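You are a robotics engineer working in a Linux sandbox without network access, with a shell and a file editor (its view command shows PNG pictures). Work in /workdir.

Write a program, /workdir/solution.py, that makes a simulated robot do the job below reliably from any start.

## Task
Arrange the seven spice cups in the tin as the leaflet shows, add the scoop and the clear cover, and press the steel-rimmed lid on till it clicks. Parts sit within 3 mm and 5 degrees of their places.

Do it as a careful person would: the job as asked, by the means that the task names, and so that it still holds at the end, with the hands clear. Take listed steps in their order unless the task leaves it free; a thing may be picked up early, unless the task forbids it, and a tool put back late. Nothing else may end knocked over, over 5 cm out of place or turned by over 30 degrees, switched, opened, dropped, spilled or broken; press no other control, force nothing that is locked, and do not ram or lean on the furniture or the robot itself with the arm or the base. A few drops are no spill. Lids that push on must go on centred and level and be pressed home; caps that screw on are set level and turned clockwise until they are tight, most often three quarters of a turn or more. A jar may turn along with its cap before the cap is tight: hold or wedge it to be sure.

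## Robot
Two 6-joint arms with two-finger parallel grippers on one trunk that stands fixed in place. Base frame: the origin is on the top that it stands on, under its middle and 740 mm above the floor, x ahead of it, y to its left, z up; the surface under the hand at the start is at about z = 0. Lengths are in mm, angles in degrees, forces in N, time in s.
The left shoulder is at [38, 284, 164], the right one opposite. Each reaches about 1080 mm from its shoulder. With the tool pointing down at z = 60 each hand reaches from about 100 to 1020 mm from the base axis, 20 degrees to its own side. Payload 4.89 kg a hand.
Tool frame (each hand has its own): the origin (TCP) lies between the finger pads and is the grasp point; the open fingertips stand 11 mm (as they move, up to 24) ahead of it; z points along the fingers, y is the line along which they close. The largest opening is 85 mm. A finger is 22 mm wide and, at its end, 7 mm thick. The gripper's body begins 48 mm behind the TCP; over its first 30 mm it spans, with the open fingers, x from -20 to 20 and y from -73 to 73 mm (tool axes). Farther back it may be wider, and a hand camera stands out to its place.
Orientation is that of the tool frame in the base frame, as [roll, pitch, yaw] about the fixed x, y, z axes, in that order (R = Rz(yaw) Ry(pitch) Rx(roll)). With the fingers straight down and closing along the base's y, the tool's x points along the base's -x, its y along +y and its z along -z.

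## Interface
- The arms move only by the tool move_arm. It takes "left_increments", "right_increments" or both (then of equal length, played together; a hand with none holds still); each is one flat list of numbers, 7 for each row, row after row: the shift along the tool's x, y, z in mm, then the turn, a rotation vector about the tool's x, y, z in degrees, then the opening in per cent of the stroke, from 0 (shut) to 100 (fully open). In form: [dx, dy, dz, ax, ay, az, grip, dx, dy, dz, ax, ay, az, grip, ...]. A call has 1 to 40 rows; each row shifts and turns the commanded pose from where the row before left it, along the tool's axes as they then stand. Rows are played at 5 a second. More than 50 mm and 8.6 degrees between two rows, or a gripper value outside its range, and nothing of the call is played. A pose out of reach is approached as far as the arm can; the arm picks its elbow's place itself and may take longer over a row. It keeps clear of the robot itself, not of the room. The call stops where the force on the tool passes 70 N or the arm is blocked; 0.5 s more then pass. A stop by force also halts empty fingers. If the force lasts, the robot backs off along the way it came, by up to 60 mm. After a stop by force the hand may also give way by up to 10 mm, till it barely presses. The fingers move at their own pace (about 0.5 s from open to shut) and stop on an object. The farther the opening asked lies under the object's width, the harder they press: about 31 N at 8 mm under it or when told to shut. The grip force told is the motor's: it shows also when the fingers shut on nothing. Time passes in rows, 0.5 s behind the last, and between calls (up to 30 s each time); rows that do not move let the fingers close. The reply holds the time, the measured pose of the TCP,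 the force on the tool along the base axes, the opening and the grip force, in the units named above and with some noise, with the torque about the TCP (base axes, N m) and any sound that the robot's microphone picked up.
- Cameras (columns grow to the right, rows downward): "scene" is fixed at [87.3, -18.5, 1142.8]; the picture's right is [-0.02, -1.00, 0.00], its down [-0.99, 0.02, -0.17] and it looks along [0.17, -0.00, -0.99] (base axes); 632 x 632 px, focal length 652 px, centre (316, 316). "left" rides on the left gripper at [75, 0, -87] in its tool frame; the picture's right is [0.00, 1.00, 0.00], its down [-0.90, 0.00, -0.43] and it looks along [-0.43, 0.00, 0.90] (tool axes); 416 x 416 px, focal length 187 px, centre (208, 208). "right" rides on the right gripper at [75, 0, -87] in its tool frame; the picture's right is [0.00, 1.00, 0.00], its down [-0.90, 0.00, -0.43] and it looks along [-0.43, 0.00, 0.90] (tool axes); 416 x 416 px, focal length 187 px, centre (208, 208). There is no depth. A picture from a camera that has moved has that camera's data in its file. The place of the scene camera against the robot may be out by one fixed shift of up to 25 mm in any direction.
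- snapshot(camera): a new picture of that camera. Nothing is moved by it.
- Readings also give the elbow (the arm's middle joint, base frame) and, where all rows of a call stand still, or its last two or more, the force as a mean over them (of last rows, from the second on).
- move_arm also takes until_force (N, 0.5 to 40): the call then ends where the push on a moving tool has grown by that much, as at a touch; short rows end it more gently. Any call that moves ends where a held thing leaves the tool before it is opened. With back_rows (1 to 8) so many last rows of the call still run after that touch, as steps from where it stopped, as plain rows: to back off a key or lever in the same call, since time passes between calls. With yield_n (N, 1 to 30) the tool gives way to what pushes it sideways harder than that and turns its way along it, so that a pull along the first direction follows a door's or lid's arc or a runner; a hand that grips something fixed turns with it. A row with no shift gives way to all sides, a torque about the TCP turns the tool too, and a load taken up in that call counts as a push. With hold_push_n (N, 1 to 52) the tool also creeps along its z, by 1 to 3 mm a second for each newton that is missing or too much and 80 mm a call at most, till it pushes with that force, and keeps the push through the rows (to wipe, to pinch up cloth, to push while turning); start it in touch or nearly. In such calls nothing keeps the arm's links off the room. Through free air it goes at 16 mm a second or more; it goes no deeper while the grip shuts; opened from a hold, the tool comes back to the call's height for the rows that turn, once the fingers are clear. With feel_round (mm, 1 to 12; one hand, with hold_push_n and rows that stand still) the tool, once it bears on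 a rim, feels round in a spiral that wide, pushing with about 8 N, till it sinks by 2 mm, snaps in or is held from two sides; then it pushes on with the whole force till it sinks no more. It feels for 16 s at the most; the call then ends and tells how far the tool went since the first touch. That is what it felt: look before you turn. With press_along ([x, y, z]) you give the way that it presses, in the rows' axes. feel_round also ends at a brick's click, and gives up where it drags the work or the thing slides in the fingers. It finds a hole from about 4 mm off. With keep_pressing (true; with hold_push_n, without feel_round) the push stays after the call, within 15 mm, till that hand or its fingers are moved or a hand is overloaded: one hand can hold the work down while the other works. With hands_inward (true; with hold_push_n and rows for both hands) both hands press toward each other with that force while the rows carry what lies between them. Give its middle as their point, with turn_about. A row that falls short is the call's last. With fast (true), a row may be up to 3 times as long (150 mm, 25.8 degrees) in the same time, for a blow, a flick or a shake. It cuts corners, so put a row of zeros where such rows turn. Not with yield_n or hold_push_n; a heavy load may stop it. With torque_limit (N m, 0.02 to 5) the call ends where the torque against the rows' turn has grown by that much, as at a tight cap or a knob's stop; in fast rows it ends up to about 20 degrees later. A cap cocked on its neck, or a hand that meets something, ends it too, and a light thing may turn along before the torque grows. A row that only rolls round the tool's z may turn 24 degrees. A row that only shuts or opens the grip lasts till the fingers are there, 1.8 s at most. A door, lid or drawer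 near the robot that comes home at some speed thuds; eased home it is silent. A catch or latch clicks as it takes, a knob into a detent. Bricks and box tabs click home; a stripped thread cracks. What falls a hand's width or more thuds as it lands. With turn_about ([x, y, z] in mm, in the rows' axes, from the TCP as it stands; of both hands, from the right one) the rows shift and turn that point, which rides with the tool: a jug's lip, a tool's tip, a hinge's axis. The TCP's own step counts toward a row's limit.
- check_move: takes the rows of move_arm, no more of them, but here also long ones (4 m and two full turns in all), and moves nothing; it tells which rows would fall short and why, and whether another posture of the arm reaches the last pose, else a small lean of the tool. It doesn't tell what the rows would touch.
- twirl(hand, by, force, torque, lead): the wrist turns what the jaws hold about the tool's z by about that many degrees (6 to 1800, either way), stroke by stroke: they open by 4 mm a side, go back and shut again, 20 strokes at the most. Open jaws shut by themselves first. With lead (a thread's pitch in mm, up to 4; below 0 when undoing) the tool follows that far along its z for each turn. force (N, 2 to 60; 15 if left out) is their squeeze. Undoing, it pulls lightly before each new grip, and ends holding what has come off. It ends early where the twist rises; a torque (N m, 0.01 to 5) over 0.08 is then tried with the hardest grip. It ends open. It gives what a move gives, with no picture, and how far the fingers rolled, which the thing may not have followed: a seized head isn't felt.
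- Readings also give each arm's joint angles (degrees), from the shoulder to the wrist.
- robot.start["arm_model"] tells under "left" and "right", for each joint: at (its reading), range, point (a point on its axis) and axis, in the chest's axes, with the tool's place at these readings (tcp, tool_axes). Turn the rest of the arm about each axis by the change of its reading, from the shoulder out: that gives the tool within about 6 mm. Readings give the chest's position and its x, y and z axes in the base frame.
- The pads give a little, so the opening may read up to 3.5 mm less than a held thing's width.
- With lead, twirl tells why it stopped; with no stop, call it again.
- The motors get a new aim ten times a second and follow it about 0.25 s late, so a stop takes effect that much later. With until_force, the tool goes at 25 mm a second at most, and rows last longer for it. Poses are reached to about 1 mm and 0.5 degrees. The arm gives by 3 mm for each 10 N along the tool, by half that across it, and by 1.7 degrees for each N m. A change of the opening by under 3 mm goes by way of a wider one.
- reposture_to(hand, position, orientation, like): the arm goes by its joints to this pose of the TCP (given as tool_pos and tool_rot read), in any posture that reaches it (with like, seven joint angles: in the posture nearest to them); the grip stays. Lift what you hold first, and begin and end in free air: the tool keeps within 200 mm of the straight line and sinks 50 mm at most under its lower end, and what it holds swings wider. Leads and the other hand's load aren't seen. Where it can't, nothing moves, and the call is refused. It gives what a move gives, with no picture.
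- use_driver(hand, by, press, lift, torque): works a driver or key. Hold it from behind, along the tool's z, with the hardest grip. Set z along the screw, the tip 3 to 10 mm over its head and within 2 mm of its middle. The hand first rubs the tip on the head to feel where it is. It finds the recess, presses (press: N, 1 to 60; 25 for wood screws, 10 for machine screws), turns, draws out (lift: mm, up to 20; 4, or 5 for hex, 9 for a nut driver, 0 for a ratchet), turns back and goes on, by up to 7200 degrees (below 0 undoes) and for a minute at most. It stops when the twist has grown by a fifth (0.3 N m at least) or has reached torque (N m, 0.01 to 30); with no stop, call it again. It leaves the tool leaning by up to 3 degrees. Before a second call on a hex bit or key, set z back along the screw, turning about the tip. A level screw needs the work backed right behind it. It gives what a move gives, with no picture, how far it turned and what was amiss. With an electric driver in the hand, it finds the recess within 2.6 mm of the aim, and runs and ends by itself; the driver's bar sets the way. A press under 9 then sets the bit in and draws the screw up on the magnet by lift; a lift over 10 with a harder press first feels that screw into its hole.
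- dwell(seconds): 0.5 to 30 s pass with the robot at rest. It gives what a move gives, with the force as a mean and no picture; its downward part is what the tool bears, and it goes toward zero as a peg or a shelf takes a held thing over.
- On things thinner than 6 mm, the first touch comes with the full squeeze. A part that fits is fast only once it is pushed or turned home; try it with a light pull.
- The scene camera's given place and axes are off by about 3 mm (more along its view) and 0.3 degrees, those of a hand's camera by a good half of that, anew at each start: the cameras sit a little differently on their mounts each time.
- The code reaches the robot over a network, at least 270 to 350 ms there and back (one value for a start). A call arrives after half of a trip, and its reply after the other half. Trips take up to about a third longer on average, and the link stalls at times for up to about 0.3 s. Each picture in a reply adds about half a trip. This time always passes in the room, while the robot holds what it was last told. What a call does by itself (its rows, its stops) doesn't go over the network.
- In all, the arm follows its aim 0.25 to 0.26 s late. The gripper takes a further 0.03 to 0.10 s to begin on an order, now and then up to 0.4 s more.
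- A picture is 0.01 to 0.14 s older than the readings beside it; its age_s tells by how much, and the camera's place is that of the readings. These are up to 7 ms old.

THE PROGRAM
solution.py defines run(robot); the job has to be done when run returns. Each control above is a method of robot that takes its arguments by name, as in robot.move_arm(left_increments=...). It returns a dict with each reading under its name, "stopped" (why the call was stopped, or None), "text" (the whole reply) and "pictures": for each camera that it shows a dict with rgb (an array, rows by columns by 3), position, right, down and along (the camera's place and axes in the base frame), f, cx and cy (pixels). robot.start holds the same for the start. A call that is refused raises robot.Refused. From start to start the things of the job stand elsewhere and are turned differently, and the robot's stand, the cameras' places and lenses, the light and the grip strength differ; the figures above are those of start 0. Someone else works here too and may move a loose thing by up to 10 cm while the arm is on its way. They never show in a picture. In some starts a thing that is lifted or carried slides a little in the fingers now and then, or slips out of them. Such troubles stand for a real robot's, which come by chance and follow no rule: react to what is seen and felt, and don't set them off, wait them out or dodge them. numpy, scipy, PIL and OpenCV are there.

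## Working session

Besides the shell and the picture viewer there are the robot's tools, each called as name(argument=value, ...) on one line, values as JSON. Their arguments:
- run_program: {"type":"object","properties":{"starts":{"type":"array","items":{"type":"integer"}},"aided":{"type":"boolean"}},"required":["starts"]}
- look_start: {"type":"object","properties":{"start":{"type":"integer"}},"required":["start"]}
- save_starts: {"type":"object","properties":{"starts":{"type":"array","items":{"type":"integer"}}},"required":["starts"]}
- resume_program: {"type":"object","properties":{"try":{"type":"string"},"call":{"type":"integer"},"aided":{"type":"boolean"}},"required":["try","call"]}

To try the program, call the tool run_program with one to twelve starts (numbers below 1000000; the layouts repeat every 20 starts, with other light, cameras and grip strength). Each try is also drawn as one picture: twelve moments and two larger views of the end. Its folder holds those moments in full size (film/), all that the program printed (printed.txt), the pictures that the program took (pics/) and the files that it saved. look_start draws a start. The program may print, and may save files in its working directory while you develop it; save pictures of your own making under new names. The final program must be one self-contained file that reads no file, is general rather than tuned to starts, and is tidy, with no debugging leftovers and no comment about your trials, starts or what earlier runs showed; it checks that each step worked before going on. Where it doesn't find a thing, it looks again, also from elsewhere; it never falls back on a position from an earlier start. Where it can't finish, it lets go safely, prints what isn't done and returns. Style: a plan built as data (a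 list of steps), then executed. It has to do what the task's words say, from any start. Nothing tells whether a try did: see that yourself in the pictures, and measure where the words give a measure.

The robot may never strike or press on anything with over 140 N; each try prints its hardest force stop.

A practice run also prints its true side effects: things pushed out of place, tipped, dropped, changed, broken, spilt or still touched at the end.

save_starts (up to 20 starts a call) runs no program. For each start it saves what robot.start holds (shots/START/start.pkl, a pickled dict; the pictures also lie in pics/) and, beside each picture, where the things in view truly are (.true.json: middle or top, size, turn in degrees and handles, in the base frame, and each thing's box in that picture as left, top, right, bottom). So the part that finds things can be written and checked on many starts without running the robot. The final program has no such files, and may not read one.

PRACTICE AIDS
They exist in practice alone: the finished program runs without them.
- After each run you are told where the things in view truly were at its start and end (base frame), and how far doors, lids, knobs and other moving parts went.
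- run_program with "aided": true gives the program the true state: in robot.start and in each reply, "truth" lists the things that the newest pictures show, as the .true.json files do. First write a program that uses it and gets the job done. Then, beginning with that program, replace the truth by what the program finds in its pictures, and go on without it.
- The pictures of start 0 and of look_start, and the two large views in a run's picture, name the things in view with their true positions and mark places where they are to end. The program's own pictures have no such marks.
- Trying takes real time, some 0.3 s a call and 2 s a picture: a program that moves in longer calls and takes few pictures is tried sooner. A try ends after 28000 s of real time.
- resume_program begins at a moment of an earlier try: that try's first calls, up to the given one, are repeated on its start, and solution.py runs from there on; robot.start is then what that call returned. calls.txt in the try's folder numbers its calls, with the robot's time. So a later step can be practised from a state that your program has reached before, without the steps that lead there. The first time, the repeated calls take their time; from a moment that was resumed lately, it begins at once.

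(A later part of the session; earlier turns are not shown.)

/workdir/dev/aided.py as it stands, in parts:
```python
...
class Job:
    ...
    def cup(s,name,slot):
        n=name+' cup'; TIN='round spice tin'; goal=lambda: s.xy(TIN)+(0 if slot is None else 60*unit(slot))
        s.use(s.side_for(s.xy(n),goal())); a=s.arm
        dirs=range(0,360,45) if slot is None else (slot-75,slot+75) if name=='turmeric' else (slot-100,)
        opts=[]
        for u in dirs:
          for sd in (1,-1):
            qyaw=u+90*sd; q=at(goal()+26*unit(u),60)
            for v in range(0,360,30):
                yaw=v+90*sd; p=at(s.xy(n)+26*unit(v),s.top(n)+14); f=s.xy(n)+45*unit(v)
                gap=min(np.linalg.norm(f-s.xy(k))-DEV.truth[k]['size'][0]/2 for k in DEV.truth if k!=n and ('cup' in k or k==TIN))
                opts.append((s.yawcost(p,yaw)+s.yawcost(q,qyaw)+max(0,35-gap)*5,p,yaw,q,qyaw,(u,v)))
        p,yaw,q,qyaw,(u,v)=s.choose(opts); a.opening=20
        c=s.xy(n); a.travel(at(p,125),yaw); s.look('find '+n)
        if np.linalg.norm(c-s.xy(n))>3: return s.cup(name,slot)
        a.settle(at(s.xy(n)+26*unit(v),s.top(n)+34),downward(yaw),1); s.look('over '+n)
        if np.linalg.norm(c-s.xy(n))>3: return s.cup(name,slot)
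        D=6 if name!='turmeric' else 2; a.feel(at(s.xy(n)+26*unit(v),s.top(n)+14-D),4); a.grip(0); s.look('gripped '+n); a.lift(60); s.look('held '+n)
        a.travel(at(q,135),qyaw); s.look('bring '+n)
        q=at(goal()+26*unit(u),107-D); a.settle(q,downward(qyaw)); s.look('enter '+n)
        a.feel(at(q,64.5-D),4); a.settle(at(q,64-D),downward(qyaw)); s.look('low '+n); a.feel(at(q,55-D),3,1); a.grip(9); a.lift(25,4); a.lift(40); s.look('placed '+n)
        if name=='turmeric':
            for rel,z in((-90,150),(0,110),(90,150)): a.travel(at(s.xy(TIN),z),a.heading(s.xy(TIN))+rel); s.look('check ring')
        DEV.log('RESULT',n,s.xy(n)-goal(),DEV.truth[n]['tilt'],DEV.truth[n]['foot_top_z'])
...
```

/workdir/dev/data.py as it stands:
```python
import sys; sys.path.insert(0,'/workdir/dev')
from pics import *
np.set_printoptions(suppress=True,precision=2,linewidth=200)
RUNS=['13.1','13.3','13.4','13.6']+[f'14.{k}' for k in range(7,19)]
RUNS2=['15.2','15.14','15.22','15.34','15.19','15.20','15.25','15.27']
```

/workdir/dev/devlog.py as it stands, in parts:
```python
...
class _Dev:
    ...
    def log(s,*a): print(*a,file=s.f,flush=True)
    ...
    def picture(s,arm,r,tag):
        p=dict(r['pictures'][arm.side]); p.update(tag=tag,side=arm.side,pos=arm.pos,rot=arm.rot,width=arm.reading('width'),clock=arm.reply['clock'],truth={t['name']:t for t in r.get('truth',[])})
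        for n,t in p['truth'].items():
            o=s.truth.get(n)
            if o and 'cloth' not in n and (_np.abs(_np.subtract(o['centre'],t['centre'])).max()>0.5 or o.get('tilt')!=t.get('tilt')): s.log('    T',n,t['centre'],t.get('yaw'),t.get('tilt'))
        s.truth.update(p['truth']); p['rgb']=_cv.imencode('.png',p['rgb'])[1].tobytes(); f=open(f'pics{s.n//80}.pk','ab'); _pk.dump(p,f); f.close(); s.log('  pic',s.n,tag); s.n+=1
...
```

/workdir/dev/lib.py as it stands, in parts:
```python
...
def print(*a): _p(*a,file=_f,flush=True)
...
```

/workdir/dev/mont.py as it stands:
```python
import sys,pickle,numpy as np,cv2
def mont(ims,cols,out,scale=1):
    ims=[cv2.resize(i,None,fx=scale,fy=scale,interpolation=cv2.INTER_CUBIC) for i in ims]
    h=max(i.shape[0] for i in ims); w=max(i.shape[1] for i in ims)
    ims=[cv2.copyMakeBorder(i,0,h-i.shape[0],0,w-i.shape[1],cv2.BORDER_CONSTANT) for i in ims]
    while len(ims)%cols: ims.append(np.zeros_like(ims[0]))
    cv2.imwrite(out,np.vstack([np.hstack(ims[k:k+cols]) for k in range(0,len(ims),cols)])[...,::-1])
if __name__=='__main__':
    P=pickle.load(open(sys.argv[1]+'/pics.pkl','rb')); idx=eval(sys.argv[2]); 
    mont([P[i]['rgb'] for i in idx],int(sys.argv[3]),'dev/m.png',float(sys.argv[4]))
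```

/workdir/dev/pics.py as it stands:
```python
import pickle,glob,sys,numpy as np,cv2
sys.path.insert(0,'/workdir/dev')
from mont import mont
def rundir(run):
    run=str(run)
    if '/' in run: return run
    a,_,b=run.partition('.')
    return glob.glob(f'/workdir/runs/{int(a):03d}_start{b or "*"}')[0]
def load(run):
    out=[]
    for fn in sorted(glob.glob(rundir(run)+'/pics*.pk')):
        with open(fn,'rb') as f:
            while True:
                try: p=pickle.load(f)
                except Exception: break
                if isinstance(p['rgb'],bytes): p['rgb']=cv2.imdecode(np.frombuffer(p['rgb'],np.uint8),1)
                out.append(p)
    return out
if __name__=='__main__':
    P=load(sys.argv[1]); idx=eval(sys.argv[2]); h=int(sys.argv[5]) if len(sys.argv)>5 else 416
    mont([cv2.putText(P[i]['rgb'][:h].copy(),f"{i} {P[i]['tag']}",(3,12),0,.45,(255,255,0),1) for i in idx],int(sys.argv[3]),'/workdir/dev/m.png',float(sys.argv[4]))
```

View /workdir/dev/m.png

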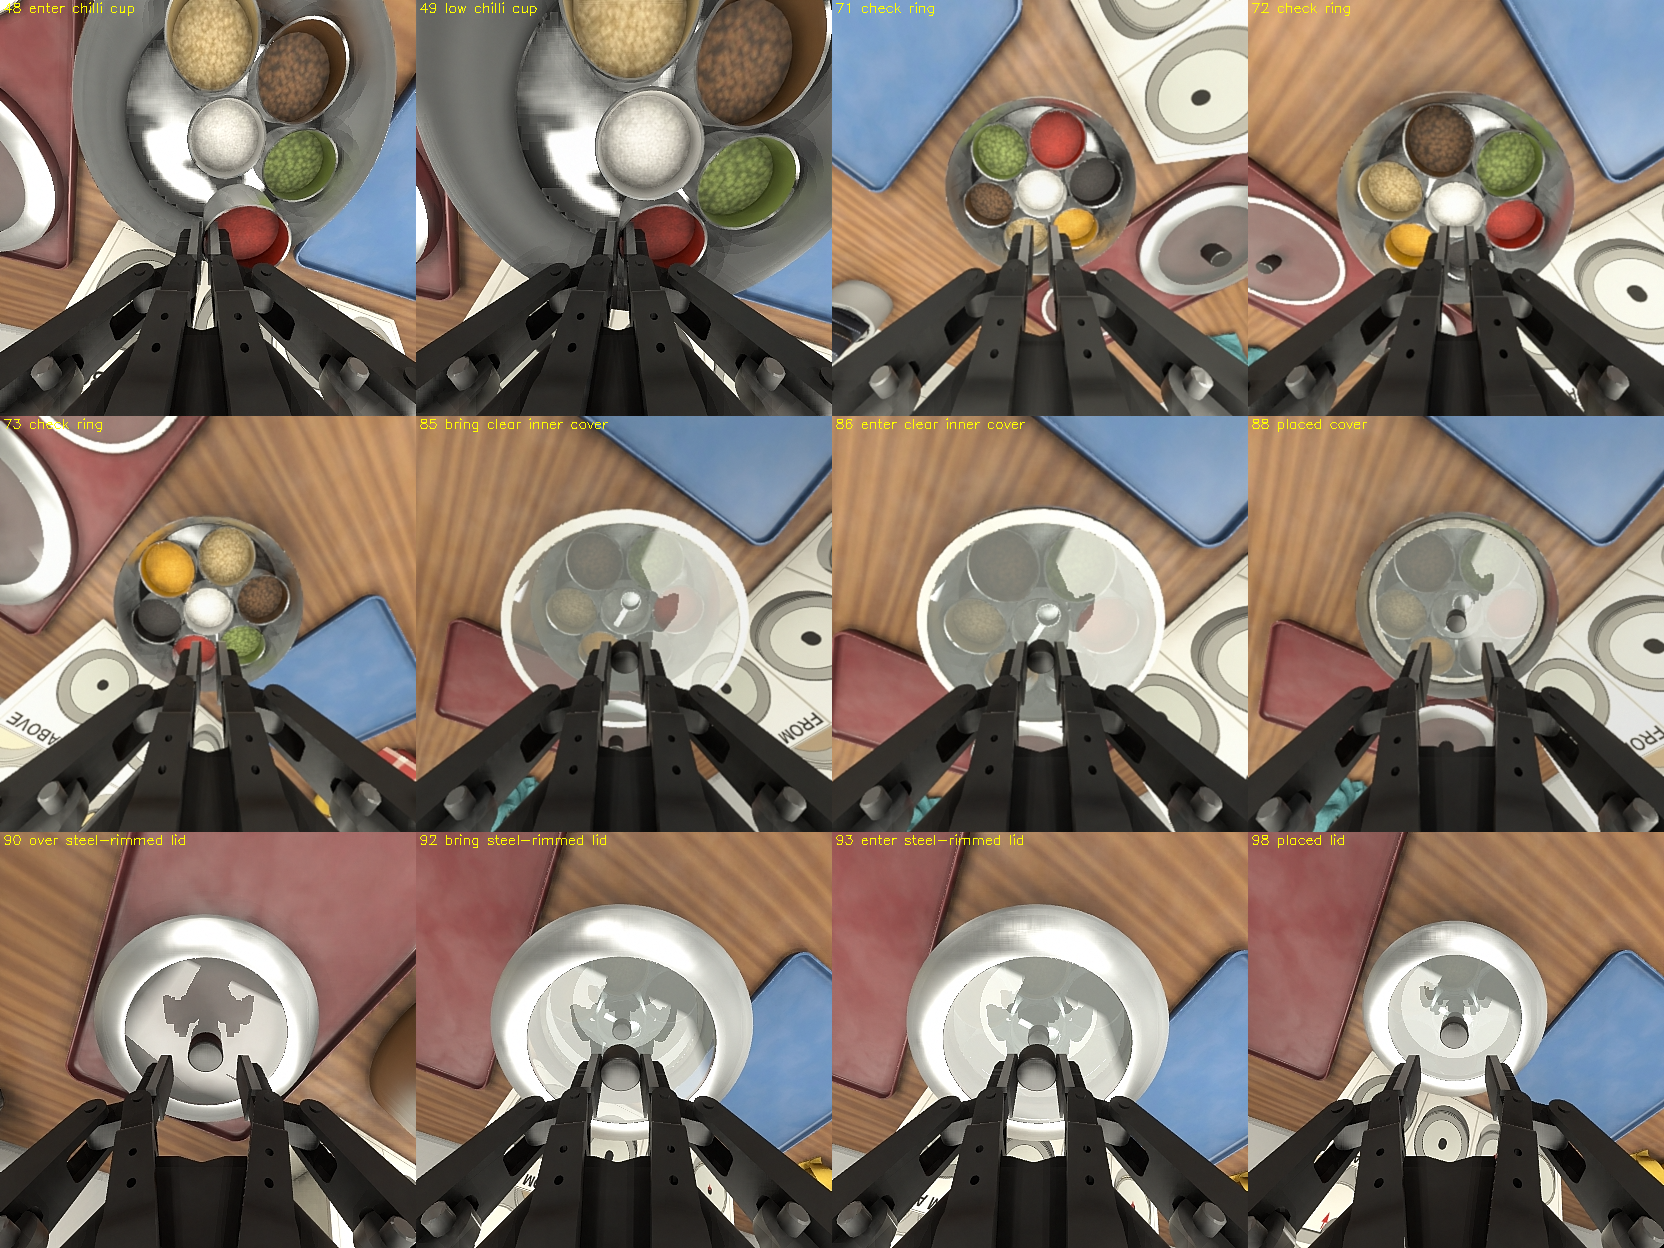

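```bash
mkdir -p /workdir/dev/src; cd /workdir/dev/src; cat > a_head.py <<'E'
"""Fills the round spice tin as its leaflet shows, and closes it.

The hand cameras find the parts by their round rims and tell the spices apart by colour. Each step of PLAN
looks for its part, grips it, sets it down by touch and checks the result; a step that fails is tried again.
Lengths are in mm, angles in degrees, forces in N. Directions are measured from the base's x toward its y.
"""
from typing import Callable, NamedTuple

import cv2
import numpy as np
from scipy import ndimage
from scipy.optimize import least_squares, linear_sum_assignment
from scipy.signal import fftconvolve
from scipy.spatial.transform import Rotation


class Setback(Exception):
    """Something did not go as planned; the step may be tried again."""


def wrap(angle):
    return (angle + 180.0) % 360.0 - 180.0


def unit(angle):
    return np.stack([np.cos(np.radians(angle)), np.sin(np.radians(angle))], axis=-1)


def bearing(v):
    return float(np.degrees(np.arctan2(v[1], v[0])))


def at(xy, z):
    return np.array([xy[0], xy[1], z], float)


def apart(a, b):
    return float(np.hypot(a[0] - b[0], a[1] - b[1]))


E
cat > b_parts.py <<'E'
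# ---------------------------------------------------------------- the parts
# A cue scores, along each spoke of a polar cut-out (axis 0 runs outward), how much a spot looks like a rim.

def whiteness_rise(lab, rgb):
    return ndimage.gaussian_filter1d(rgb.min(axis=2), 2.5, axis=0, order=1)


def whiteness_fall(lab, rgb):
    return -whiteness_rise(lab, rgb)


def colour_rise(lab, rgb):
    return ndimage.gaussian_filter1d(np.hypot(lab[..., 1], lab[..., 2]), 3.0, axis=0, order=1)


def bright_line(lab, rgb):
    ridge = -ndimage.gaussian_filter1d(rgb.min(axis=2), 3.75, axis=0, order=2)
    contrast = np.linalg.norm(ndimage.gaussian_filter1d(lab, 1.25, axis=0, order=1), axis=2)
    return np.sqrt(np.maximum(ridge, 0.0)) * ndimage.gaussian_filter1d(np.sqrt(contrast), 5.0, axis=0)


class Rim(NamedTuple):
    radius: float
    height: float
    cue: Callable


class Shape(NamedTuple):
    rims: tuple         # its circles, with their heights over its foot
    height: float
    reach: float        # radius of the room that it takes
    match: float        # least outline score that counts as a sighting


TIN = Shape((Rim(92.1, 71.0, colour_rise),), 72.0, 93.0, 0.45)
CUP = Shape((Rim(27.95, 41.0, bright_line),), 42.0, 29.0, 0.38)
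SCOOP = Shape((Rim(10.35, 15.3, bright_line),), 16.0, 35.0, 0.40)
COVER = Shape((Rim(88.3, 3.2, whiteness_fall), Rim(81.9, 3.2, whiteness_rise)), 21.0, 88.0, 0.55)
LID = Shape((Rim(96.2, 14.2, colour_rise), Rim(69.9, 15.8, whiteness_rise)), 38.0, 97.0, 0.45)

# The look of each spice: log(L + 16), a / (L + 16), b / (L + 16) in Lab colours, and the spread of the three.
SPICES = {
    "salt": (4.58, 0.01, 0.03),
    "sesame": (4.37, 0.03, 0.31),
    "cumin": (3.88, 0.13, 0.25),
    "fennel": (4.15, -0.20, 0.39),
    "chilli": (3.99, 0.68, 0.41),
    "mustard seed": (3.68, 0.03, 0.02),
    "turmeric": (4.36, 0.15, 0.69),
}
SPICE_SPREAD = np.array([0.15, 0.04, 0.05])
SHAPES = {"tin": TIN, **dict.fromkeys(SPICES, CUP), "scoop": SCOOP, "cover": COVER, "lid": LID}

HANDLE_SPAN, HANDLE_WIDTH = (13.0, 34.0), 7.0     # of the scoop, from the middle of its bowl


E
cat > c_vision.py <<'E'
# ---------------------------------------------------------------- seeing

class View:
    """One picture of a hand camera, with the fingers masked out."""

    def __init__(self, picture, opening, mount):
        self.picture = picture
        self.rgb = picture["rgb"].astype(np.float32) / 255.0
        self.lab = cv2.cvtColor(self.rgb, cv2.COLOR_RGB2Lab)
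        self.f, self.centre = picture["f"], np.array([picture["cx"], picture["cy"]]) - 0.5
        rows, cols = np.indices(self.rgb.shape[:2])
        across, down = np.abs(cols - self.centre[0]) / self.f, (rows - self.centre[1]) / self.f
        fingers = (down > 0.055) & (across < 0.067 + 0.0046 * opening + 0.35 * down)
        links = (down > 0.285) & (across < -0.12 + 0.0064 * opening + 1.5 * down)
        self.clear = np.pad(~(fingers | links)[2:-2, 2:-2], 2).astype(np.float32)
        self.remount(mount)

    def remount(self, mount):
        """Corrects the camera's given place by a shift and a turn in its own axes."""
        axes = np.array([self.picture[name] for name in ("right", "down", "along")])
        self.origin = self.picture["position"] + mount[:3] @ axes
        self.axes = Rotation.from_rotvec(mount[3:], degrees=True).as_matrix() @ axes

    def pixels(self, points):
        local = (points - self.origin) @ self.axes.T
        return local[..., :2] / np.maximum(local[..., 2:], 1.0) * self.f + self.centre

    def sample(self, image, points):
        where = np.clip(self.pixels(points), -9.0, 9999.0).astype(np.float32)
        return cv2.remap(image, where, None, cv2.INTER_LINEAR)

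    def shows(self, points):
        return self.sample(self.clear, points) > 0.99

    def trace(self, centre, rim, span):
        """Pixels on a rim, sought within span of where it is expected, and their weights."""
        radii = rim.radius + np.arange(-span - 2.0, span + 2.1, 0.2)
        points = polar_grid(centre + [0.0, 0.0, rim.height], radii, SPOKES)
        lab, rgb = (ndimage.gaussian_filter1d(self.sample(image, points), 0.7, axis=1, mode="wrap")
                    for image in (self.lab, self.rgb))
        points, response = points[10:-10], rim.cue(lab, rgb)[10:-10]
        best, strength = response.argmax(axis=0), response.max(axis=0)
        good = self.shows(points).all(axis=0) & (best > 0) & (best < len(response) - 1) & (strength > 0)
        if not good.any():
            return np.zeros((0, 2)), np.zeros(0)
        weights = np.minimum(1.0, strength[good] / np.median(strength[good]))
        return self.pixels(points[best, np.arange(SPOKES)][good]), weights

    def misses(self, pixels, centre, rim):
        """How far outside the rim the rays of these pixels pass."""
        rays = np.column_stack([(pixels - self.centre) / self.f, np.ones(len(pixels))]) @ self.axes
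        hits = self.origin + rays * ((centre[2] + rim.height - self.origin[2]) / rays[:, 2:])
        return np.linalg.norm(hits[:, :2] - centre[:2], axis=1) - rim.radius


SPOKES = 120


def polar_grid(centre, radii, spokes):
    directions = np.column_stack([unit(np.arange(spokes) * 360.0 / spokes), np.zeros(spokes)])
    return centre + np.asarray(radii)[:, None, None] * directions


class EdgeMap:
    """The directions of the edges that some views show on one level plane, as doubled complex angles."""

    def __init__(self, views, centre, half, z, pitch):
        half = np.broadcast_to(half, 2)
        x, y = np.meshgrid(*(centre[k] + np.arange(-half[k], half[k], pitch) for k in (0, 1)), indexing="ij")
        self.points, self.pitch = np.dstack([x, y, np.full_like(x, z)]), pitch
        self.edges, self.weight = np.zeros(x.shape, complex), np.zeros(x.shape)
        for view in views:
            gx, gy = np.gradient(view.sample(view.lab, self.points), axis=(0, 1))
            xx, yy, xy = (cv2.GaussianBlur(g.sum(axis=2), (0, 0), 0.8) for g in (gx * gx, gy * gy, gx * gy))
            rays = self.points - view.origin
            weight = view.shows(self.points) * (rays[..., 2] / np.linalg.norm(rays, axis=2)) ** 4
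            self.edges += weight * (xx - yy + 2j * xy) / (xx + yy + (1.7 * pitch) ** 2)
            self.weight += weight

    def circles(self, shape, count):
        """The places where the rims of a shape match best, as (score, xy)."""
        normals = np.exp(2j * np.pi * np.arange(720) / 720)
        size = int(shape.rims[0].radius / self.pitch) + 2
        kernel, share = np.zeros((2 * size + 1,) * 2, complex), np.zeros((2 * size + 1,) * 2)
        for rim in shape.rims:
            cells = tuple(np.round(part * rim.radius / self.pitch).astype(int) + size for part in (normals.real, normals.imag))
            np.add.at(kernel, cells, np.conj(normals ** 2))
            np.add.at(share, cells, 1.0)
        scores = fftconvolve(self.edges, kernel, "same").real / (fftconvolve(self.weight, share, "same") + 0.15 * share.sum())
        found = []
        for _ in range(count):
            best = np.unravel_index(scores.argmax(), scores.shape)
            found.append((scores[best], self.points[best][:2]))
            scores[np.linalg.norm(self.points - self.points[best], axis=2) < shape.rims[0].radius] = -1.0
        return found

    def handle(self, bowl):
        """How well a scoop's handle matches at this bowl, and its direction."""
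        angles = np.arange(0.0, 360.0, 0.5)
        along, across = unit(angles)[:, None], unit(angles + 90.0)[:, None]
        scores = []
        for side in (-0.5, 0.5):
            edge = bowl[:2] + np.linspace(*HANDLE_SPAN, 30)[:, None] * along + side * HANDLE_WIDTH * across
            cells = np.moveaxis(edge - self.points[0, 0, :2], 2, 0) / self.pitch
            edges, weight = (ndimage.map_coordinates(m, cells, order=1).mean(axis=1) for m in (self.edges, self.weight))
            scores.append(-(edges * np.exp(-2j * np.radians(angles))).real / (weight + 0.15))
        scores = ndimage.gaussian_filter1d(np.mean(scores, axis=0) + np.min(scores, axis=0), 3.0, mode="wrap") / 2.0
        return scores.max(), angles[scores.argmax()]


def fit_rims(views, shape, foot, play=0.0):
    """Refines the middle of a part's foot, whose height is known to about play; also tells what share of its rims fits."""
    start, shift = np.array(foot, float), np.zeros(3)
    for span in (min(3.0, shape.rims[0].radius / 5.0), 2.0, 1.5):
        traces = [(view, rim, *view.trace(start + shift, rim, span)) for view in views for rim in shape.rims]

        def misses(shift):
            rims = [weights * view.misses(pixels, start + shift, rim) for view, rim, pixels, weights in traces]
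            return np.concatenate(rims + [shift * [0.005, 0.005, 0.5 / (play + 0.01)]])

        solution = least_squares(misses, shift, loss="cauchy", f_scale=0.4)
        shift = solution.x
    return start + shift, np.sum(np.abs(solution.fun[:-3]) < 0.6) / (SPOKES * len(traces))


def fit_mount(views, tin):
    """The camera's place on its hand, from views of the tin from all sides; also the least share of rim that fits."""
    rim, guess = TIN.rims[0], np.concatenate([np.zeros(6), tin[:2]])

    def misses(guess):
        for view in views:
            view.remount(guess[:6])
        return [weights * view.misses(pixels, at(guess[6:], 0.0), rim) for view, (pixels, weights) in zip(views, traces)]

    for view in views:
        view.remount(guess[:6])
    for span in (8.0, 5.0, 3.0, 2.0):
        traces = [view.trace(at(guess[6:], 0.0), rim, span) for view in views]
        guess = least_squares(lambda g: np.concatenate(misses(g) + [0.5 * g[:3], 4.0 * g[3:6]]), guess,
                              loss="cauchy", f_scale=0.5).x
        shares = [np.sum(np.abs(miss) < 0.6) / SPOKES for miss in misses(guess)]
    return guess[:6], min(shares)


def spice_misfits(views, foot):
    """How unlike each spice, in spreads, the filling of a cup looks from the view most nearly over it."""
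    points = polar_grid(foot + [0.0, 0.0, CUP.height - 6.0], np.arange(2.0, 17.0, 2.0), 24)
    views = [view for view in views if view.shows(points).mean() > 0.5]
    if not views:
        return np.full(len(SPICES), 99.0)
    view = min(views, key=lambda view: apart(view.origin, foot) / view.origin[2])
    light, a, b = np.median(view.sample(view.lab, points)[view.shows(points)], axis=0) + [16.0, 0.0, 0.0]
    return np.linalg.norm(([np.log(light), a / light, b / light] - np.array(list(SPICES.values()))) / SPICE_SPREAD, axis=1)


E
cd ..; cat > vis.py <<'E'
from data import *
import pickle
for f in ('a_head','b_parts','c_vision'): exec(open(f'/workdir/dev/src/{f}.py').read())
M=pickle.load(open('/workdir/dev/mounts.pk','rb')); M2=pickle.load(open('/workdir/dev/mounts2.pk','rb'))
TN={'tin':'round spice tin','scoop':'spice scoop','cover':'clear inner cover','lid':'steel-rimmed lid',**{s:s+' cup' for s in SPICES}}
def V(r,p): return View(p,p['width'],M[r,p['side']])
def true(r,p,name,T=None):
    t=(T or p['truth'])[TN[name]]; c=np.r_[t['centre'][:2]+M2[r,p['side']][6:8],t['foot_top_z'][0]]
    if name=='scoop': c[:2]-=12*unit(t['yaw'])
    return c
E
cat > u1.py <<'E'
from vis import *
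import time
for r in (RUNS+RUNS2)[int(sys.argv[1])::2]:
    P=[p for p in load(r)[:7]]; T={}
    for p in P: T.update(p['truth'])
    views=[V(r,p) for p in P]; t=time.time()
    m=EdgeMap(views,(320,0),(360,560),17,1.2); c=[(s,xy,*m.handle(xy)) for s,xy in m.circles(SCOOP,40)]
    c.sort(key=lambda k:-(min(k[0],k[2])+.5*(k[0]+k[2]))); tr=true(r,P[0],'scoop',T) if TN['scoop'] in T else np.zeros(3); line=r.ljust(6)+str(tr[:2].round())
    for s,xy,h,a in c[:3]: line+=f" | {'*' if apart(xy,tr)<5 else xy.round()} {s:.2f} {h:.2f}"+(f" e {apart(xy,tr):.1f} {wrap(a-T[TN['scoop']]['yaw']):.0f}" if apart(xy,tr)<5 else '')
    print(line,round(time.time()-t,1),flush=True)
E
export OMP_NUM_THREADS=1; python3 u1.py 0 > /tmp/o0 & python3 u1.py 1 > /tmp/o1; wait; cat /tmp/o0 /tmp/o1
```

```text
13.1  [166. 131.] | * 0.70 0.82 e 1.3 -2 | [207. 476.] 0.42 0.34 | [ 415. -471.] 0.45 0.32 3.8
13.4  [563. 318.] | * 0.37 0.36 e 2.2 -10 | [207. 378.] 0.42 0.34 | [488. 278.] 0.26 0.50 3.4
14.7  [315.  98.] | * 0.64 0.76 e 1.4 0 | [210. 377.] 0.38 0.36 | [558. 141.] 0.26 0.54 3.1
14.9  [ 62. 262.] | * 0.67 0.71 e 2.0 4 | [158. 425.] 0.44 0.39 | [ 366. -522.] 0.41 0.39 4.2
14.11 [523.  -3.] | * 0.59 0.76 e 1.0 2 | [566. 122.] 0.27 0.54 | [565. 200.] 0.25 0.56 5.1
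14.13 [229. 380.] | * 0.63 0.77 e 2.8 -6 | [159. 428.] 0.46 0.40 | [ 366. -518.] 0.37 0.39 3.9
14.15 [274. 297.] | * 0.64 0.82 e 0.8 2 | [208. 474.] 0.40 0.36 | [ 414. -472.] 0.44 0.33 3.5
14.17 [146.  83.] | * 0.70 0.83 e 1.9 1 | [208. 278.] 0.41 0.33 | [434. 413.] 0.33 0.33 5.0
15.2  [555. 360.] | [ 415. -471.] 0.50 0.45 | [ 456. -495.] 0.32 0.55 | [210. 476.] 0.43 0.34 5.4
15.22 [554. 359.] | [ 415. -472.] 0.45 0.31 | [237. 381.] 0.29 0.41 | [232. 557.] 0.30 0.34 5.5
15.19 [448. 385.] | * 0.52 0.58 e 2.4 2 | [ 415. -519.] 0.42 0.33 | [547. 191.] 0.27 0.57 5.8
15.25 [148. 152.] | * 0.66 0.80 e 3.1 4 | [ 414. -422.] 0.41 0.38 | [208. 526.] 0.38 0.39 5.5
13.3  [189. 116.] | * 0.65 0.82 e 3.1 -4 | [ 415. -472.] 0.46 0.34 | [ 454. -496.] 0.29 0.46 4.2
13.6  [527. -53.] | * 0.60 0.79 e 1.7 -3 | [208. 380.] 0.39 0.33 | [577.  95.] 0.24 0.55 3.6
14.8  [563. 357.] | [ 411. -522.] 0.49 0.41 | * 0.28 0.65 e 3.0 0 | [486. 329.] 0.30 0.45 4.2
14.10 [518.  13.] | * 0.54 0.79 e 2.9 0 | [ 415. -520.] 0.45 0.37 | [240. 472.] 0.31 0.31 4.2
14.12 [351. 234.] | * 0.68 0.82 e 1.9 -0 | [ 414. -472.] 0.46 0.33 | [206. 476.] 0.43 0.32 3.3
14.14 [173.  78.] | * 0.74 0.82 e 1.1 1 | [ 412. -472.] 0.46 0.38 | [207. 476.] 0.43 0.33 4.0
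14.16 [ 65. 261.] | * 0.64 0.66 e 2.4 -1 | [158. 524.] 0.39 0.37 | [ 366. -423.] 0.37 0.36 5.3
14.18 [422. 345.] | * 0.42 0.77 e 1.3 2 | [208. 377.] 0.38 0.29 | [482. 288.] 0.23 0.50 4.1
15.14 [173.  77.] | * 0.74 0.83 e 1.2 1 | [ 412. -471.] 0.49 0.35 | [206. 474.] 0.43 0.36 4.6
15.34 [174.  77.] | * 0.72 0.84 e 1.1 0 | [ 415. -472.] 0.48 0.39 | [ 456. -496.] 0.33 0.52 5.7
15.20 [165. 301.] | * 0.71 0.82 e 2.3 2 | [208. 376.] 0.39 0.34 | [487. 381.] 0.30 0.38 4.6
15.27 [314.  99.] | * 0.64 0.79 e 1.5 -0 | [207. 377.] 0.39 0.28 | [ 518. -146.] 0.25 0.45 5.0
```

```bash
cd /workdir/dev; cat > u2.py <<'E'
from vis import *
import collections
rng=np.random.default_rng(0); E=collections.defaultdict(list)
for r in RUNS2:
    A=load(r); P=[p for p in A if p['tag']=='check ring']
    if not P: continue
    views=[V(r,p) for p in P]; tt=true(r,P[0],'tin')
    for label,vs in (('all',views),('0+2',views[::2]),('0',views[:1]),('1',views[1:2])):
        tin,q=fit_rims(vs,TIN,tt+np.r_[rng.normal(0,1,2),0]); E[label,'tin'].append(np.r_[(tin-tt)[:2],q,0,0,0])
        for n in SPICES:
            c=true(r,P[0],n); g=c+np.r_[rng.normal(0,2,2),0]
            s,xy=EdgeMap(vs,g,42,45,.75).circles(CUP,1)[0]
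            f,q=fit_rims(vs,CUP,at(xy,4)); mf=spice_misfits(vs,f); k=list(SPICES).index(n)
            E[label,'cup'].append(np.r_[(f-c)[:2],q,s,apart(xy,c),mf[k]])
            if mf.argmin()!=k and label=='all': print('colour',r,n,mf)
    P=[p for p in A if p['tag']=='placed spice scoop']
    for vs in ([V(r,p) for p in P[-1:]],[V(r,p) for p in P]):
        c=true(r,P[0],'scoop'); m=EdgeMap(vs,c,45,43.3,.5); s,xy=m.circles(SCOOP,1)[0]; f,q=fit_rims(vs,SCOOP,at(xy,28)); h,a=m.handle(f)
        print(r,'scoop',round(s,2),(f-c)[:2],round(q,2),round(h,2),wrap(a-P[0]['truth'][TN['scoop']]['yaw']))
for k,v in E.items(): v=np.array(v); print(k,len(v),'sd',v[:,:2].std(0),'max',np.hypot(*v[:,:2].T).max().round(1),'min',v[:,2:4].min(0),'max',v[:,4:].max(0))
E
python3 u2.py
```

```text
15.2 scoop 0.73 [0.36 0.01] 1.0 0.75 -0.5
15.2 scoop 0.79 [ 0.33 -0.21] 1.0 0.77 -0.5
15.14 scoop 0.7 [0.14 0.59] 1.0 0.7 0.0
15.14 scoop 0.74 [0.28 3.42] 0.4 0.55 -0.5
15.22 scoop 0.74 [ 0.02 -0.39] 1.0 0.35 -0.5
15.22 scoop 0.8 [ 0.05 -0.24] 0.99 0.37 -0.5
15.34 scoop 0.71 [-0.61 -0.21] 1.0 0.64 0.5
15.34 scoop 0.75 [-0.64 -0.29] 1.0 0.61 0.0
15.19 scoop 0.75 [-0.17  0.3 ] 0.97 0.46 0.0
15.19 scoop 0.79 [-0.22  0.26] 0.98 0.56 -0.5
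15.20 scoop 0.38 [ 12.73 -22.87] 0.6 0.22 98.0
15.20 scoop 0.42 [ 12.7 -22.9] 0.45 0.25 97.5
15.25 scoop 0.76 [ 0.49 -0.06] 1.0 0.62 -0.5
15.25 scoop 0.81 [ 0.44 -0.06] 1.0 0.6 0.0
15.27 scoop 0.72 [-0.23  0.37] 1.0 0.37 -1.0
15.27 scoop 0.79 [-0.26  0.27] 0.99 0.46 -1.0
('all', 'tin') 8 sd [0.16 0.19] max 0.4 min [0.6 0. ] max [0. 0.]
('all', 'cup') 56 sd [0.43 0.46] max 1.3 min [0.35 0.65] max [2.32 3.1 ]
('0+2', 'tin') 8 sd [0.15 0.2 ] max 0.3 min [0.59 0.  ] max [0. 0.]
('0+2', 'cup') 56 sd [0.41 0.42] max 1.1 min [0.28 0.63] max [2.2  2.74]
('0', 'tin') 8 sd [0.14 0.3 ] max 0.5 min [0.59 0.  ] max [0. 0.]
('0', 'cup') 56 sd [0.81 0.73] max 6.0 min [0.13 0.26] max [ 6.47 99.  ]
('1', 'tin') 8 sd [0.22 0.17] max 0.6 min [0.55 0.  ] max [0. 0.]
('1', 'cup') 56 sd [7.99 6.48] max 40.0 min [0.  0.1] max [43.7 99. ]
```

```bash
cd /workdir/dev; for r in 20 14; do grep -n -A32 "find spice scoop" ../runs/015_start$r/log.txt | cut -c1-170 | grep -v "^--" | head -34; done; python3 pics.py 15.20 "[i for i,p in enumerate(P) if 'scoop' in p['tag']]" 4 1 330
```

```text
297:  pic 76 find spice scoop
298-  m 371.2 r 6  [171.2 279.4  57.9] 106.9 w 19.9 0.0 F [0.9, 0.6, 0.1] 
299-  m 372.2 r 1  [171.2 279.2  55.7] 106.9 w 19.9 0.0 F [0.0, 0.3, -1.1] 
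300-  pic 77 over spice scoop
301-  m 375.1 r 7 {'until_force': 4} [171.4 277.5  36.7] 106.9 w 19.9 0.1 F [-0.1, -0.5, 0.1] 
302-  m 376.6 r 2  [171.4 277.5  36.8] 106.9 w 6.7 39.4 F [-0.4, -0.4, -0.3]  right_mean force=[0.1, -0.1, 0.11]
303-  m 378.9 r 7  [172.6 278.7 106.6] 106.9 w 6.7 39.8 F [0.5, 0.1, -1.4] 
304-    T spice scoop [169.0, 291.0, 78.0] -73.0 0
305-  pic 78 held spice scoop
306-  m 383.4 r 15  [403.9 -87.1 124.6] 90.3 w 6.7 39.8 F [0.8, -0.2, -0.1] 
307-    T spice scoop [404.0, -75.0, 96.0] -90.0 1
308-  pic 79 bring spice scoop
309-  m 385.8 r 4  [399.4 -84.5  86.7] 89.8 w 6.7 39.9 F [-0.7, 0.4, 0.0] 
310-  m 386.8 r 1  [401.5 -86.8  84.9] 89.8 w 6.7 40.7 F [0.2, 0.1, 0.1] 
311-  m 387.9 r 1  [401.3 -85.5  84.9] 90.3 w 6.7 39.7 F [-1.0, -0.1, -0.2] 
312-  m 389.0 r 1  [403.  -85.7  87.6] 89.8 w 6.7 39.8 F [0.5, 0.3, -0.5] 
313-  m 390.0 r 1  [402.1 -86.5  86.3] 90.3 w 6.7 39.5 F [-0.1, -0.4, 0.0] 
314-    T spice scoop [402.0, -74.0, 58.0] -90.0 0
315-  pic 80 enter spice scoop
316-  m 392.7 r 6 {'until_force': 2.5} [403.6 -85.9  69. ] 90.1 w 6.7 39.3 F [-0.5, 0.1, 1.4] 
317-  m 393.8 r 1  [401.6 -85.9  68.1] 90.1 w 6.7 39.3 F [0.1, 0.2, 0.5] 
318-  m 394.9 r 1  [401.6 -86.   68. ] 90.1 w 6.7 40.0 F [-0.2, 1.0, 0.6] 
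319-    T spice scoop [401.0, -73.0, 39.0] -90.0 1
320-  pic 81 low spice scoop
321-  m 397.2 r 7 {'until_force': 2.5} [401.8 -85.7  64.7] 90.1 w 6.7 39.6 F [0.4, -0.2, 0.3] stopped in row 4 (right hand): TOUCH's lin
322-  m 398.7 r 2  [401.8 -85.7  64.7] 90.1 w 11.7 0.0 F [0.0, -0.4, -0.6]  right_mean force=[-0.04, 0.09, -0.04]
323-  m 400.6 r 5  [400.8 -86.1  79.4] 90.1 w 11.7 0.1 F [0.8, -0.3, 0.0] 
324-  m 401.9 r 2  [401.5 -86.5 101.5] 90.1 w 11.7 0.0 F [-0.2, 0.5, -0.6] 
325-    T salt cup [401.0, -76.0, 25.0] 107.0 0
326-    T spice scoop [402.0, -74.0, 36.0] -89.0 0
327-  pic 82 placed spice scoop
328-  m 403.9 r 3  [399.6 -84.6 126.2] 90.1 w 11.7 0.2 F [-0.3, 1.1, -0.1] 
329-  pic 83 placed spice scoop
279:  pic 74 find spice scoop
280-  m 370.6 l 6  [171.5  55.8  55.8] -90.1 w 20.0 0.1 F [0.1, 0.1, 0.0] 
281-  m 371.6 l 1  [174.7  55.5  55.7] -90.1 w 20.0 0.0 F [0.2, 0.1, 0.1] 
282-  m 372.7 l 1  [174.7  55.4  55.8] -90.1 w 20.0 0.1 F [0.7, 0.5, -0.4] 
283-  m 373.7 l 1  [173.5  55.3  55.7] -89.6 w 20.0 0.1 F [0.1, -0.4, 1.0] 
284-  pic 75 over spice scoop
285-  m 376.4 l 7 {'until_force': 4} [174.7  54.9  35.3] -89.6 w 20.0 0.2 F [0.1, 0.0, 0.2] 
286-  m 378.0 l 2  [174.6  55.   35.4] -89.6 w 6.7 39.3 F [-0.2, -0.5, 0.3]  left_mean force=[0.02, -0.24, -0.06]
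287-  m 380.2 l 7  [175.9  54.3 106.2] -89.6 w 6.7 39.5 F [-0.2, 0.8, -0.2] 
288-    T spice scoop [176.0, 65.0, 79.0] -90.0 0
289-  pic 76 held spice scoop
290-  m 383.3 l 9  [397.7 -16.5 125.5] -90.0 w 6.7 39.3 F [-0.2, -0.6, 0.8] 
291-    T spice scoop [397.0, -5.0, 98.0] -90.0 1
292-  pic 77 bring spice scoop
293-  m 385.3 l 4  [397.4 -13.8  84. ] -90.0 w 6.7 40.0 F [0.6, -0.3, 0.6] 
294-  m 386.4 l 1  [397.8 -15.   86. ] -90.1 w 6.7 40.1 F [0.6, 0.2, 0.1] 
295-    T spice scoop [398.0, -4.0, 59.0] -90.0 1
296-  pic 78 enter spice scoop
297-  m 388.9 l 6 {'until_force': 2.5} [397.9 -15.4  70.3] -90.1 w 6.7 39.6 F [-0.5, 0.0, 0.0] 
298-  m 389.9 l 1  [399.1 -15.   68. ] -90.1 w 6.7 39.7 F [-0.3, 0.5, 0.5] 
299-  m 391.0 l 1  [397.6 -14.3  68.2] -90.1 w 6.7 39.8 F [-0.3, 0.1, -0.2] 
300-  m 392.0 l 1  [397.6 -15.4  67.9] -89.6 w 6.7 39.3 F [-0.1, 0.9, -0.9] 
301-  m 393.1 l 1  [397.9 -14.2  68.1] -90.1 w 6.7 39.6 F [0.7, -0.8, -0.1] 
302-  m 394.1 l 1  [398.9 -15.   67.9] -90.1 w 6.7 39.8 F [0.5, -0.3, -0.1] 
303-    T spice scoop [399.0, -4.0, 41.0] -90.0 1
304-  pic 79 low spice scoop
305-  m 396.4 l 7 {'until_force': 2.5} [397.8 -15.6  63.5] -90.1 w 6.7 39.3 F [0.0, -0.5, 0.6] stopped in row 5 (left hand): TOUCH's line
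306-  m 397.8 l 2  [397.6 -14.9  63.6] -90.1 w 12.0 0.0 F [0.5, 0.3, 0.4]  left_mean force=[-0.12, -0.03, -0.11]
307-  m 399.6 l 5  [398.2 -14.5  78.2] -90.1 w 12.0 0.0 F [-0.1, 0.0, -0.9] 
308-  m 400.8 l 2  [398.1 -15.2  98.1] -90.0 w 12.0 0.1 F [0.5, 0.0, 0.6] 
309-    T salt cup [398.0, -5.0, 25.0] 72.0 0
310-    T spice scoop [397.0, -5.0, 36.0] -90.0 0
311-  pic 80 placed spice scoop
```

View /workdir/dev/m.png

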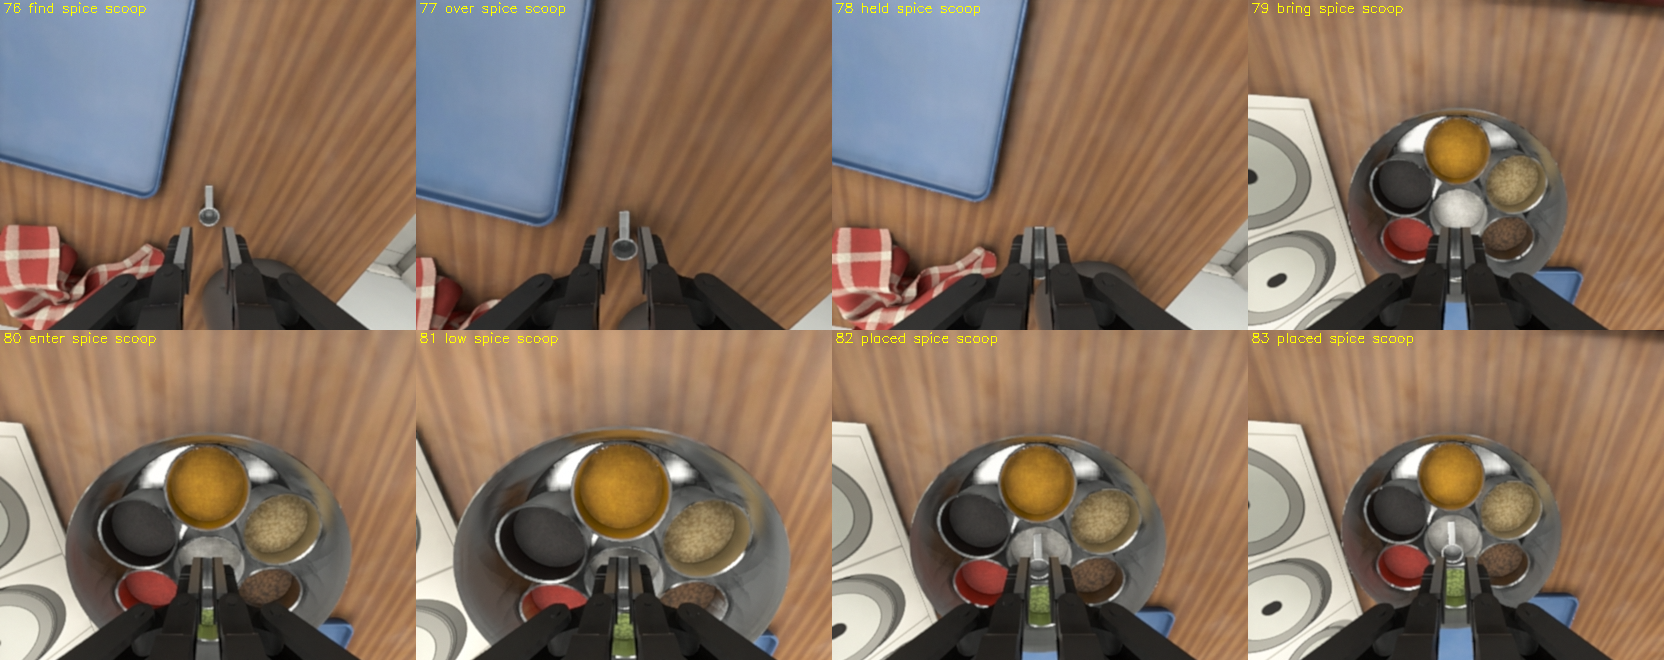

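```bash
cd /workdir/dev; cat > u3.py <<'E'
from vis import *
import collections
E=collections.defaultdict(list)
for r in (RUNS+RUNS2)[int(sys.argv[1])::2]:
    z0={}
    for p in load(r):
        t,_,n=p['tag'].partition(' '); name={v:k for k,v in TN.items()}.get(n)
        if not name or n not in p['truth'] or (r,p['side']) not in M or t not in('held','bring','enter') : continue
        c=true(r,p,name); sh=SHAPES[name]
        if t=='held': z0[name]=c[2]-p['pos'][2]
        if t=='held' or name not in z0: continue
        g=c.copy(); g[2]=p['pos'][2]+z0[name]; v=V(r,p)
        f,q=max((fit_rims([v],sh,g-[0,0,s],3) for s in (0,4,8)),key=lambda a:a[1])
        E[t,'cup' if sh is CUP else name].append(np.r_[p['rot'].T@(f-c),q,g[2]-c[2]])
pickle.dump(dict(E),open(f'/tmp/e{sys.argv[1]}.pk','wb'))
E
export OMP_NUM_THREADS=1; python3 u3.py 0 & python3 u3.py 1; wait; python3 - <<'E'
import pickle,numpy as np
np.set_printoptions(suppress=True,precision=2,linewidth=200)
a,b=[pickle.load(open(f'/tmp/e{k}.pk','rb')) for k in (0,1)]
for k in a:
    v=np.array(a[k]+b[k]); g=v[v[:,3]>.25]; print(k,len(v),len(g),'mean',g[:,:3].mean(0),'sd',g[:,:3].std(0),'max',np.abs(g[:,:3]).max(0),'share',np.percentile(v[:,3],[0,10,50]),'slide',v[:,4].max().round(1))
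E
for r in 19 25; do grep -A14 "enter steel" ../runs/015_start$r/log.txt | cut -c1-200; done; grep -h -B1 "pic .* find\|pic .* over\|pic .* calib" ../runs/01[345]*/log.txt | grep -A1 "    T" | grep pic | awk '{print $3}' | sort | uniq -c
```

```text
('bring', 'cup') 160 160 mean [ 0.5   0.06 -0.72] sd [0.76 0.78 1.61] max [2.62 2.44 6.59] share [0.3  0.38 0.45] slide 6.5
('enter', 'cup') 160 160 mean [ 0.41  0.14 -0.61] sd [0.74 0.69 1.29] max [2.61 1.76 4.93] share [0.33 0.4  0.45] slide 6.7
('bring', 'scoop') 21 15 mean [0.18 0.06 0.36] sd [1.51 0.37 0.99] max [5.44 0.71 2.88] share [0.   0.   0.64] slide 2.8
('enter', 'scoop') 21 15 mean [0.03 0.   0.29] sd [0.72 0.18 1.98] max [1.84 0.38 6.88] share [0.   0.   0.64] slide 2.5
('bring', 'cover') 20 20 mean [ 0.21  0.17 -0.73] sd [0.39 0.48 0.45] max [1.24 1.25 1.65] share [0.6  0.61 0.63] slide 4.8
('enter', 'cover') 20 20 mean [-0.01  0.15 -0.55] sd [0.35 0.49 0.46] max [0.68 1.19 1.48] share [0.61 0.61 0.63] slide 5.2
('bring', 'lid') 24 24 mean [ 0.08 -0.01 -0.71] sd [0.4  0.39 0.65] max [0.85 0.81 2.06] share [0.58 0.6  0.63] slide 4.5
('enter', 'lid') 24 24 mean [ 0.06  0.13 -0.59] sd [0.36 0.37 0.62] max [0.88 0.93 2.14] share [0.58 0.6  0.62] slide 5.2
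  pic 93 enter steel-rimmed lid
  m 463.8 r 17 {'until_force': 4} [390.  -52.6 109.4] 30.0 w 27.7 41.5 F [0.1, -0.3, 0.5] stopped in row 12 (right hand): TOUCH's li
    T mustard seed cup [442.0, -83.0, 25.0] 49.0 0
    T clear inner cover [389.0, -53.0, 57.0] 91.0 0
    T steel-rimmed lid [390.0, -53.0, 80.0] 91.0 0
  pic 94 set steel-rimmed lid
  m 466.3 r 6 {'hold_push_n': 12} [390.3 -52.4 109.2] 30.0 w 27.7 41.2 F [-0.6, -0.9, 10.3]  right_mean force=[-1.45, -0.76, 8.93]
    T clear inner cover [390.0, -53.0, 57.0] 91.0 0
  pic 95 press
  m 468.8 r 6 {'hold_push_n': 17} [391.  -52.3 109.1] 30.0 w 27.7 42.0 F [-2.4, -1.4, 14.9]  right_mean force=[-2.84, -2.07, 14.77]
    T steel-rimmed lid [391.0, -53.0, 80.0] 91.0 0
  pic 96 press
  m 471.3 r 6 {'hold_push_n': 22} [390.5 -52.6 108.2] 30.0 w 27.7 41.1 F [-5.0, -4.5, 19.9]  right_mean force=[-3.98, -3.54, 19.5] heard=snap
    T mustard seed cup [443.0, -83.0, 25.0] 49.0 0
    T chilli cup [441.0, -22.0, 25.0] 50.0 0
  pic 93 enter steel-rimmed lid
  m 489.7 r 17 {'until_force': 4} [372.7  36.8 110. ] 30.2 w 27.2 37.0 F [0.4, 1.4, -0.8] stopped in row 12 (right hand): TOUCH's li
    T turmeric cup [374.0, -23.0, 25.0] -106.0 0
    T mustard seed cup [425.0, 7.0, 25.0] 48.0 0
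    T chilli cup [426.0, 66.0, 25.0] 5.0 0
    T sesame cup [322.0, 7.0, 25.0] 80.0 0
    T steel-rimmed lid [372.0, 37.0, 80.0] 90.0 0
  pic 94 set steel-rimmed lid
  m 492.3 r 6 {'hold_push_n': 12} [373.   36.7 109.8] 30.3 w 27.2 36.8 F [-0.3, 3.4, 9.6]  right_mean force=[-1.89, 1.8, 8.96]
    T steel-rimmed lid [373.0, 36.0, 80.0] 90.0 0
  pic 95 press
  m 495.0 r 6 {'hold_push_n': 17} [373.1  36.7 109.7] 30.3 w 27.2 36.7 F [-1.7, 1.7, 16.1]  right_mean force=[-2.47, 1.37, 15.28]
    T round spice tin [373.0, 37.0, 36.0] -92.0 0
    T steel-rimmed lid [373.0, 37.0, 80.0] 90.0 0
  pic 96 press
      2 calib
      2 find
      7 over
      2 spice
```

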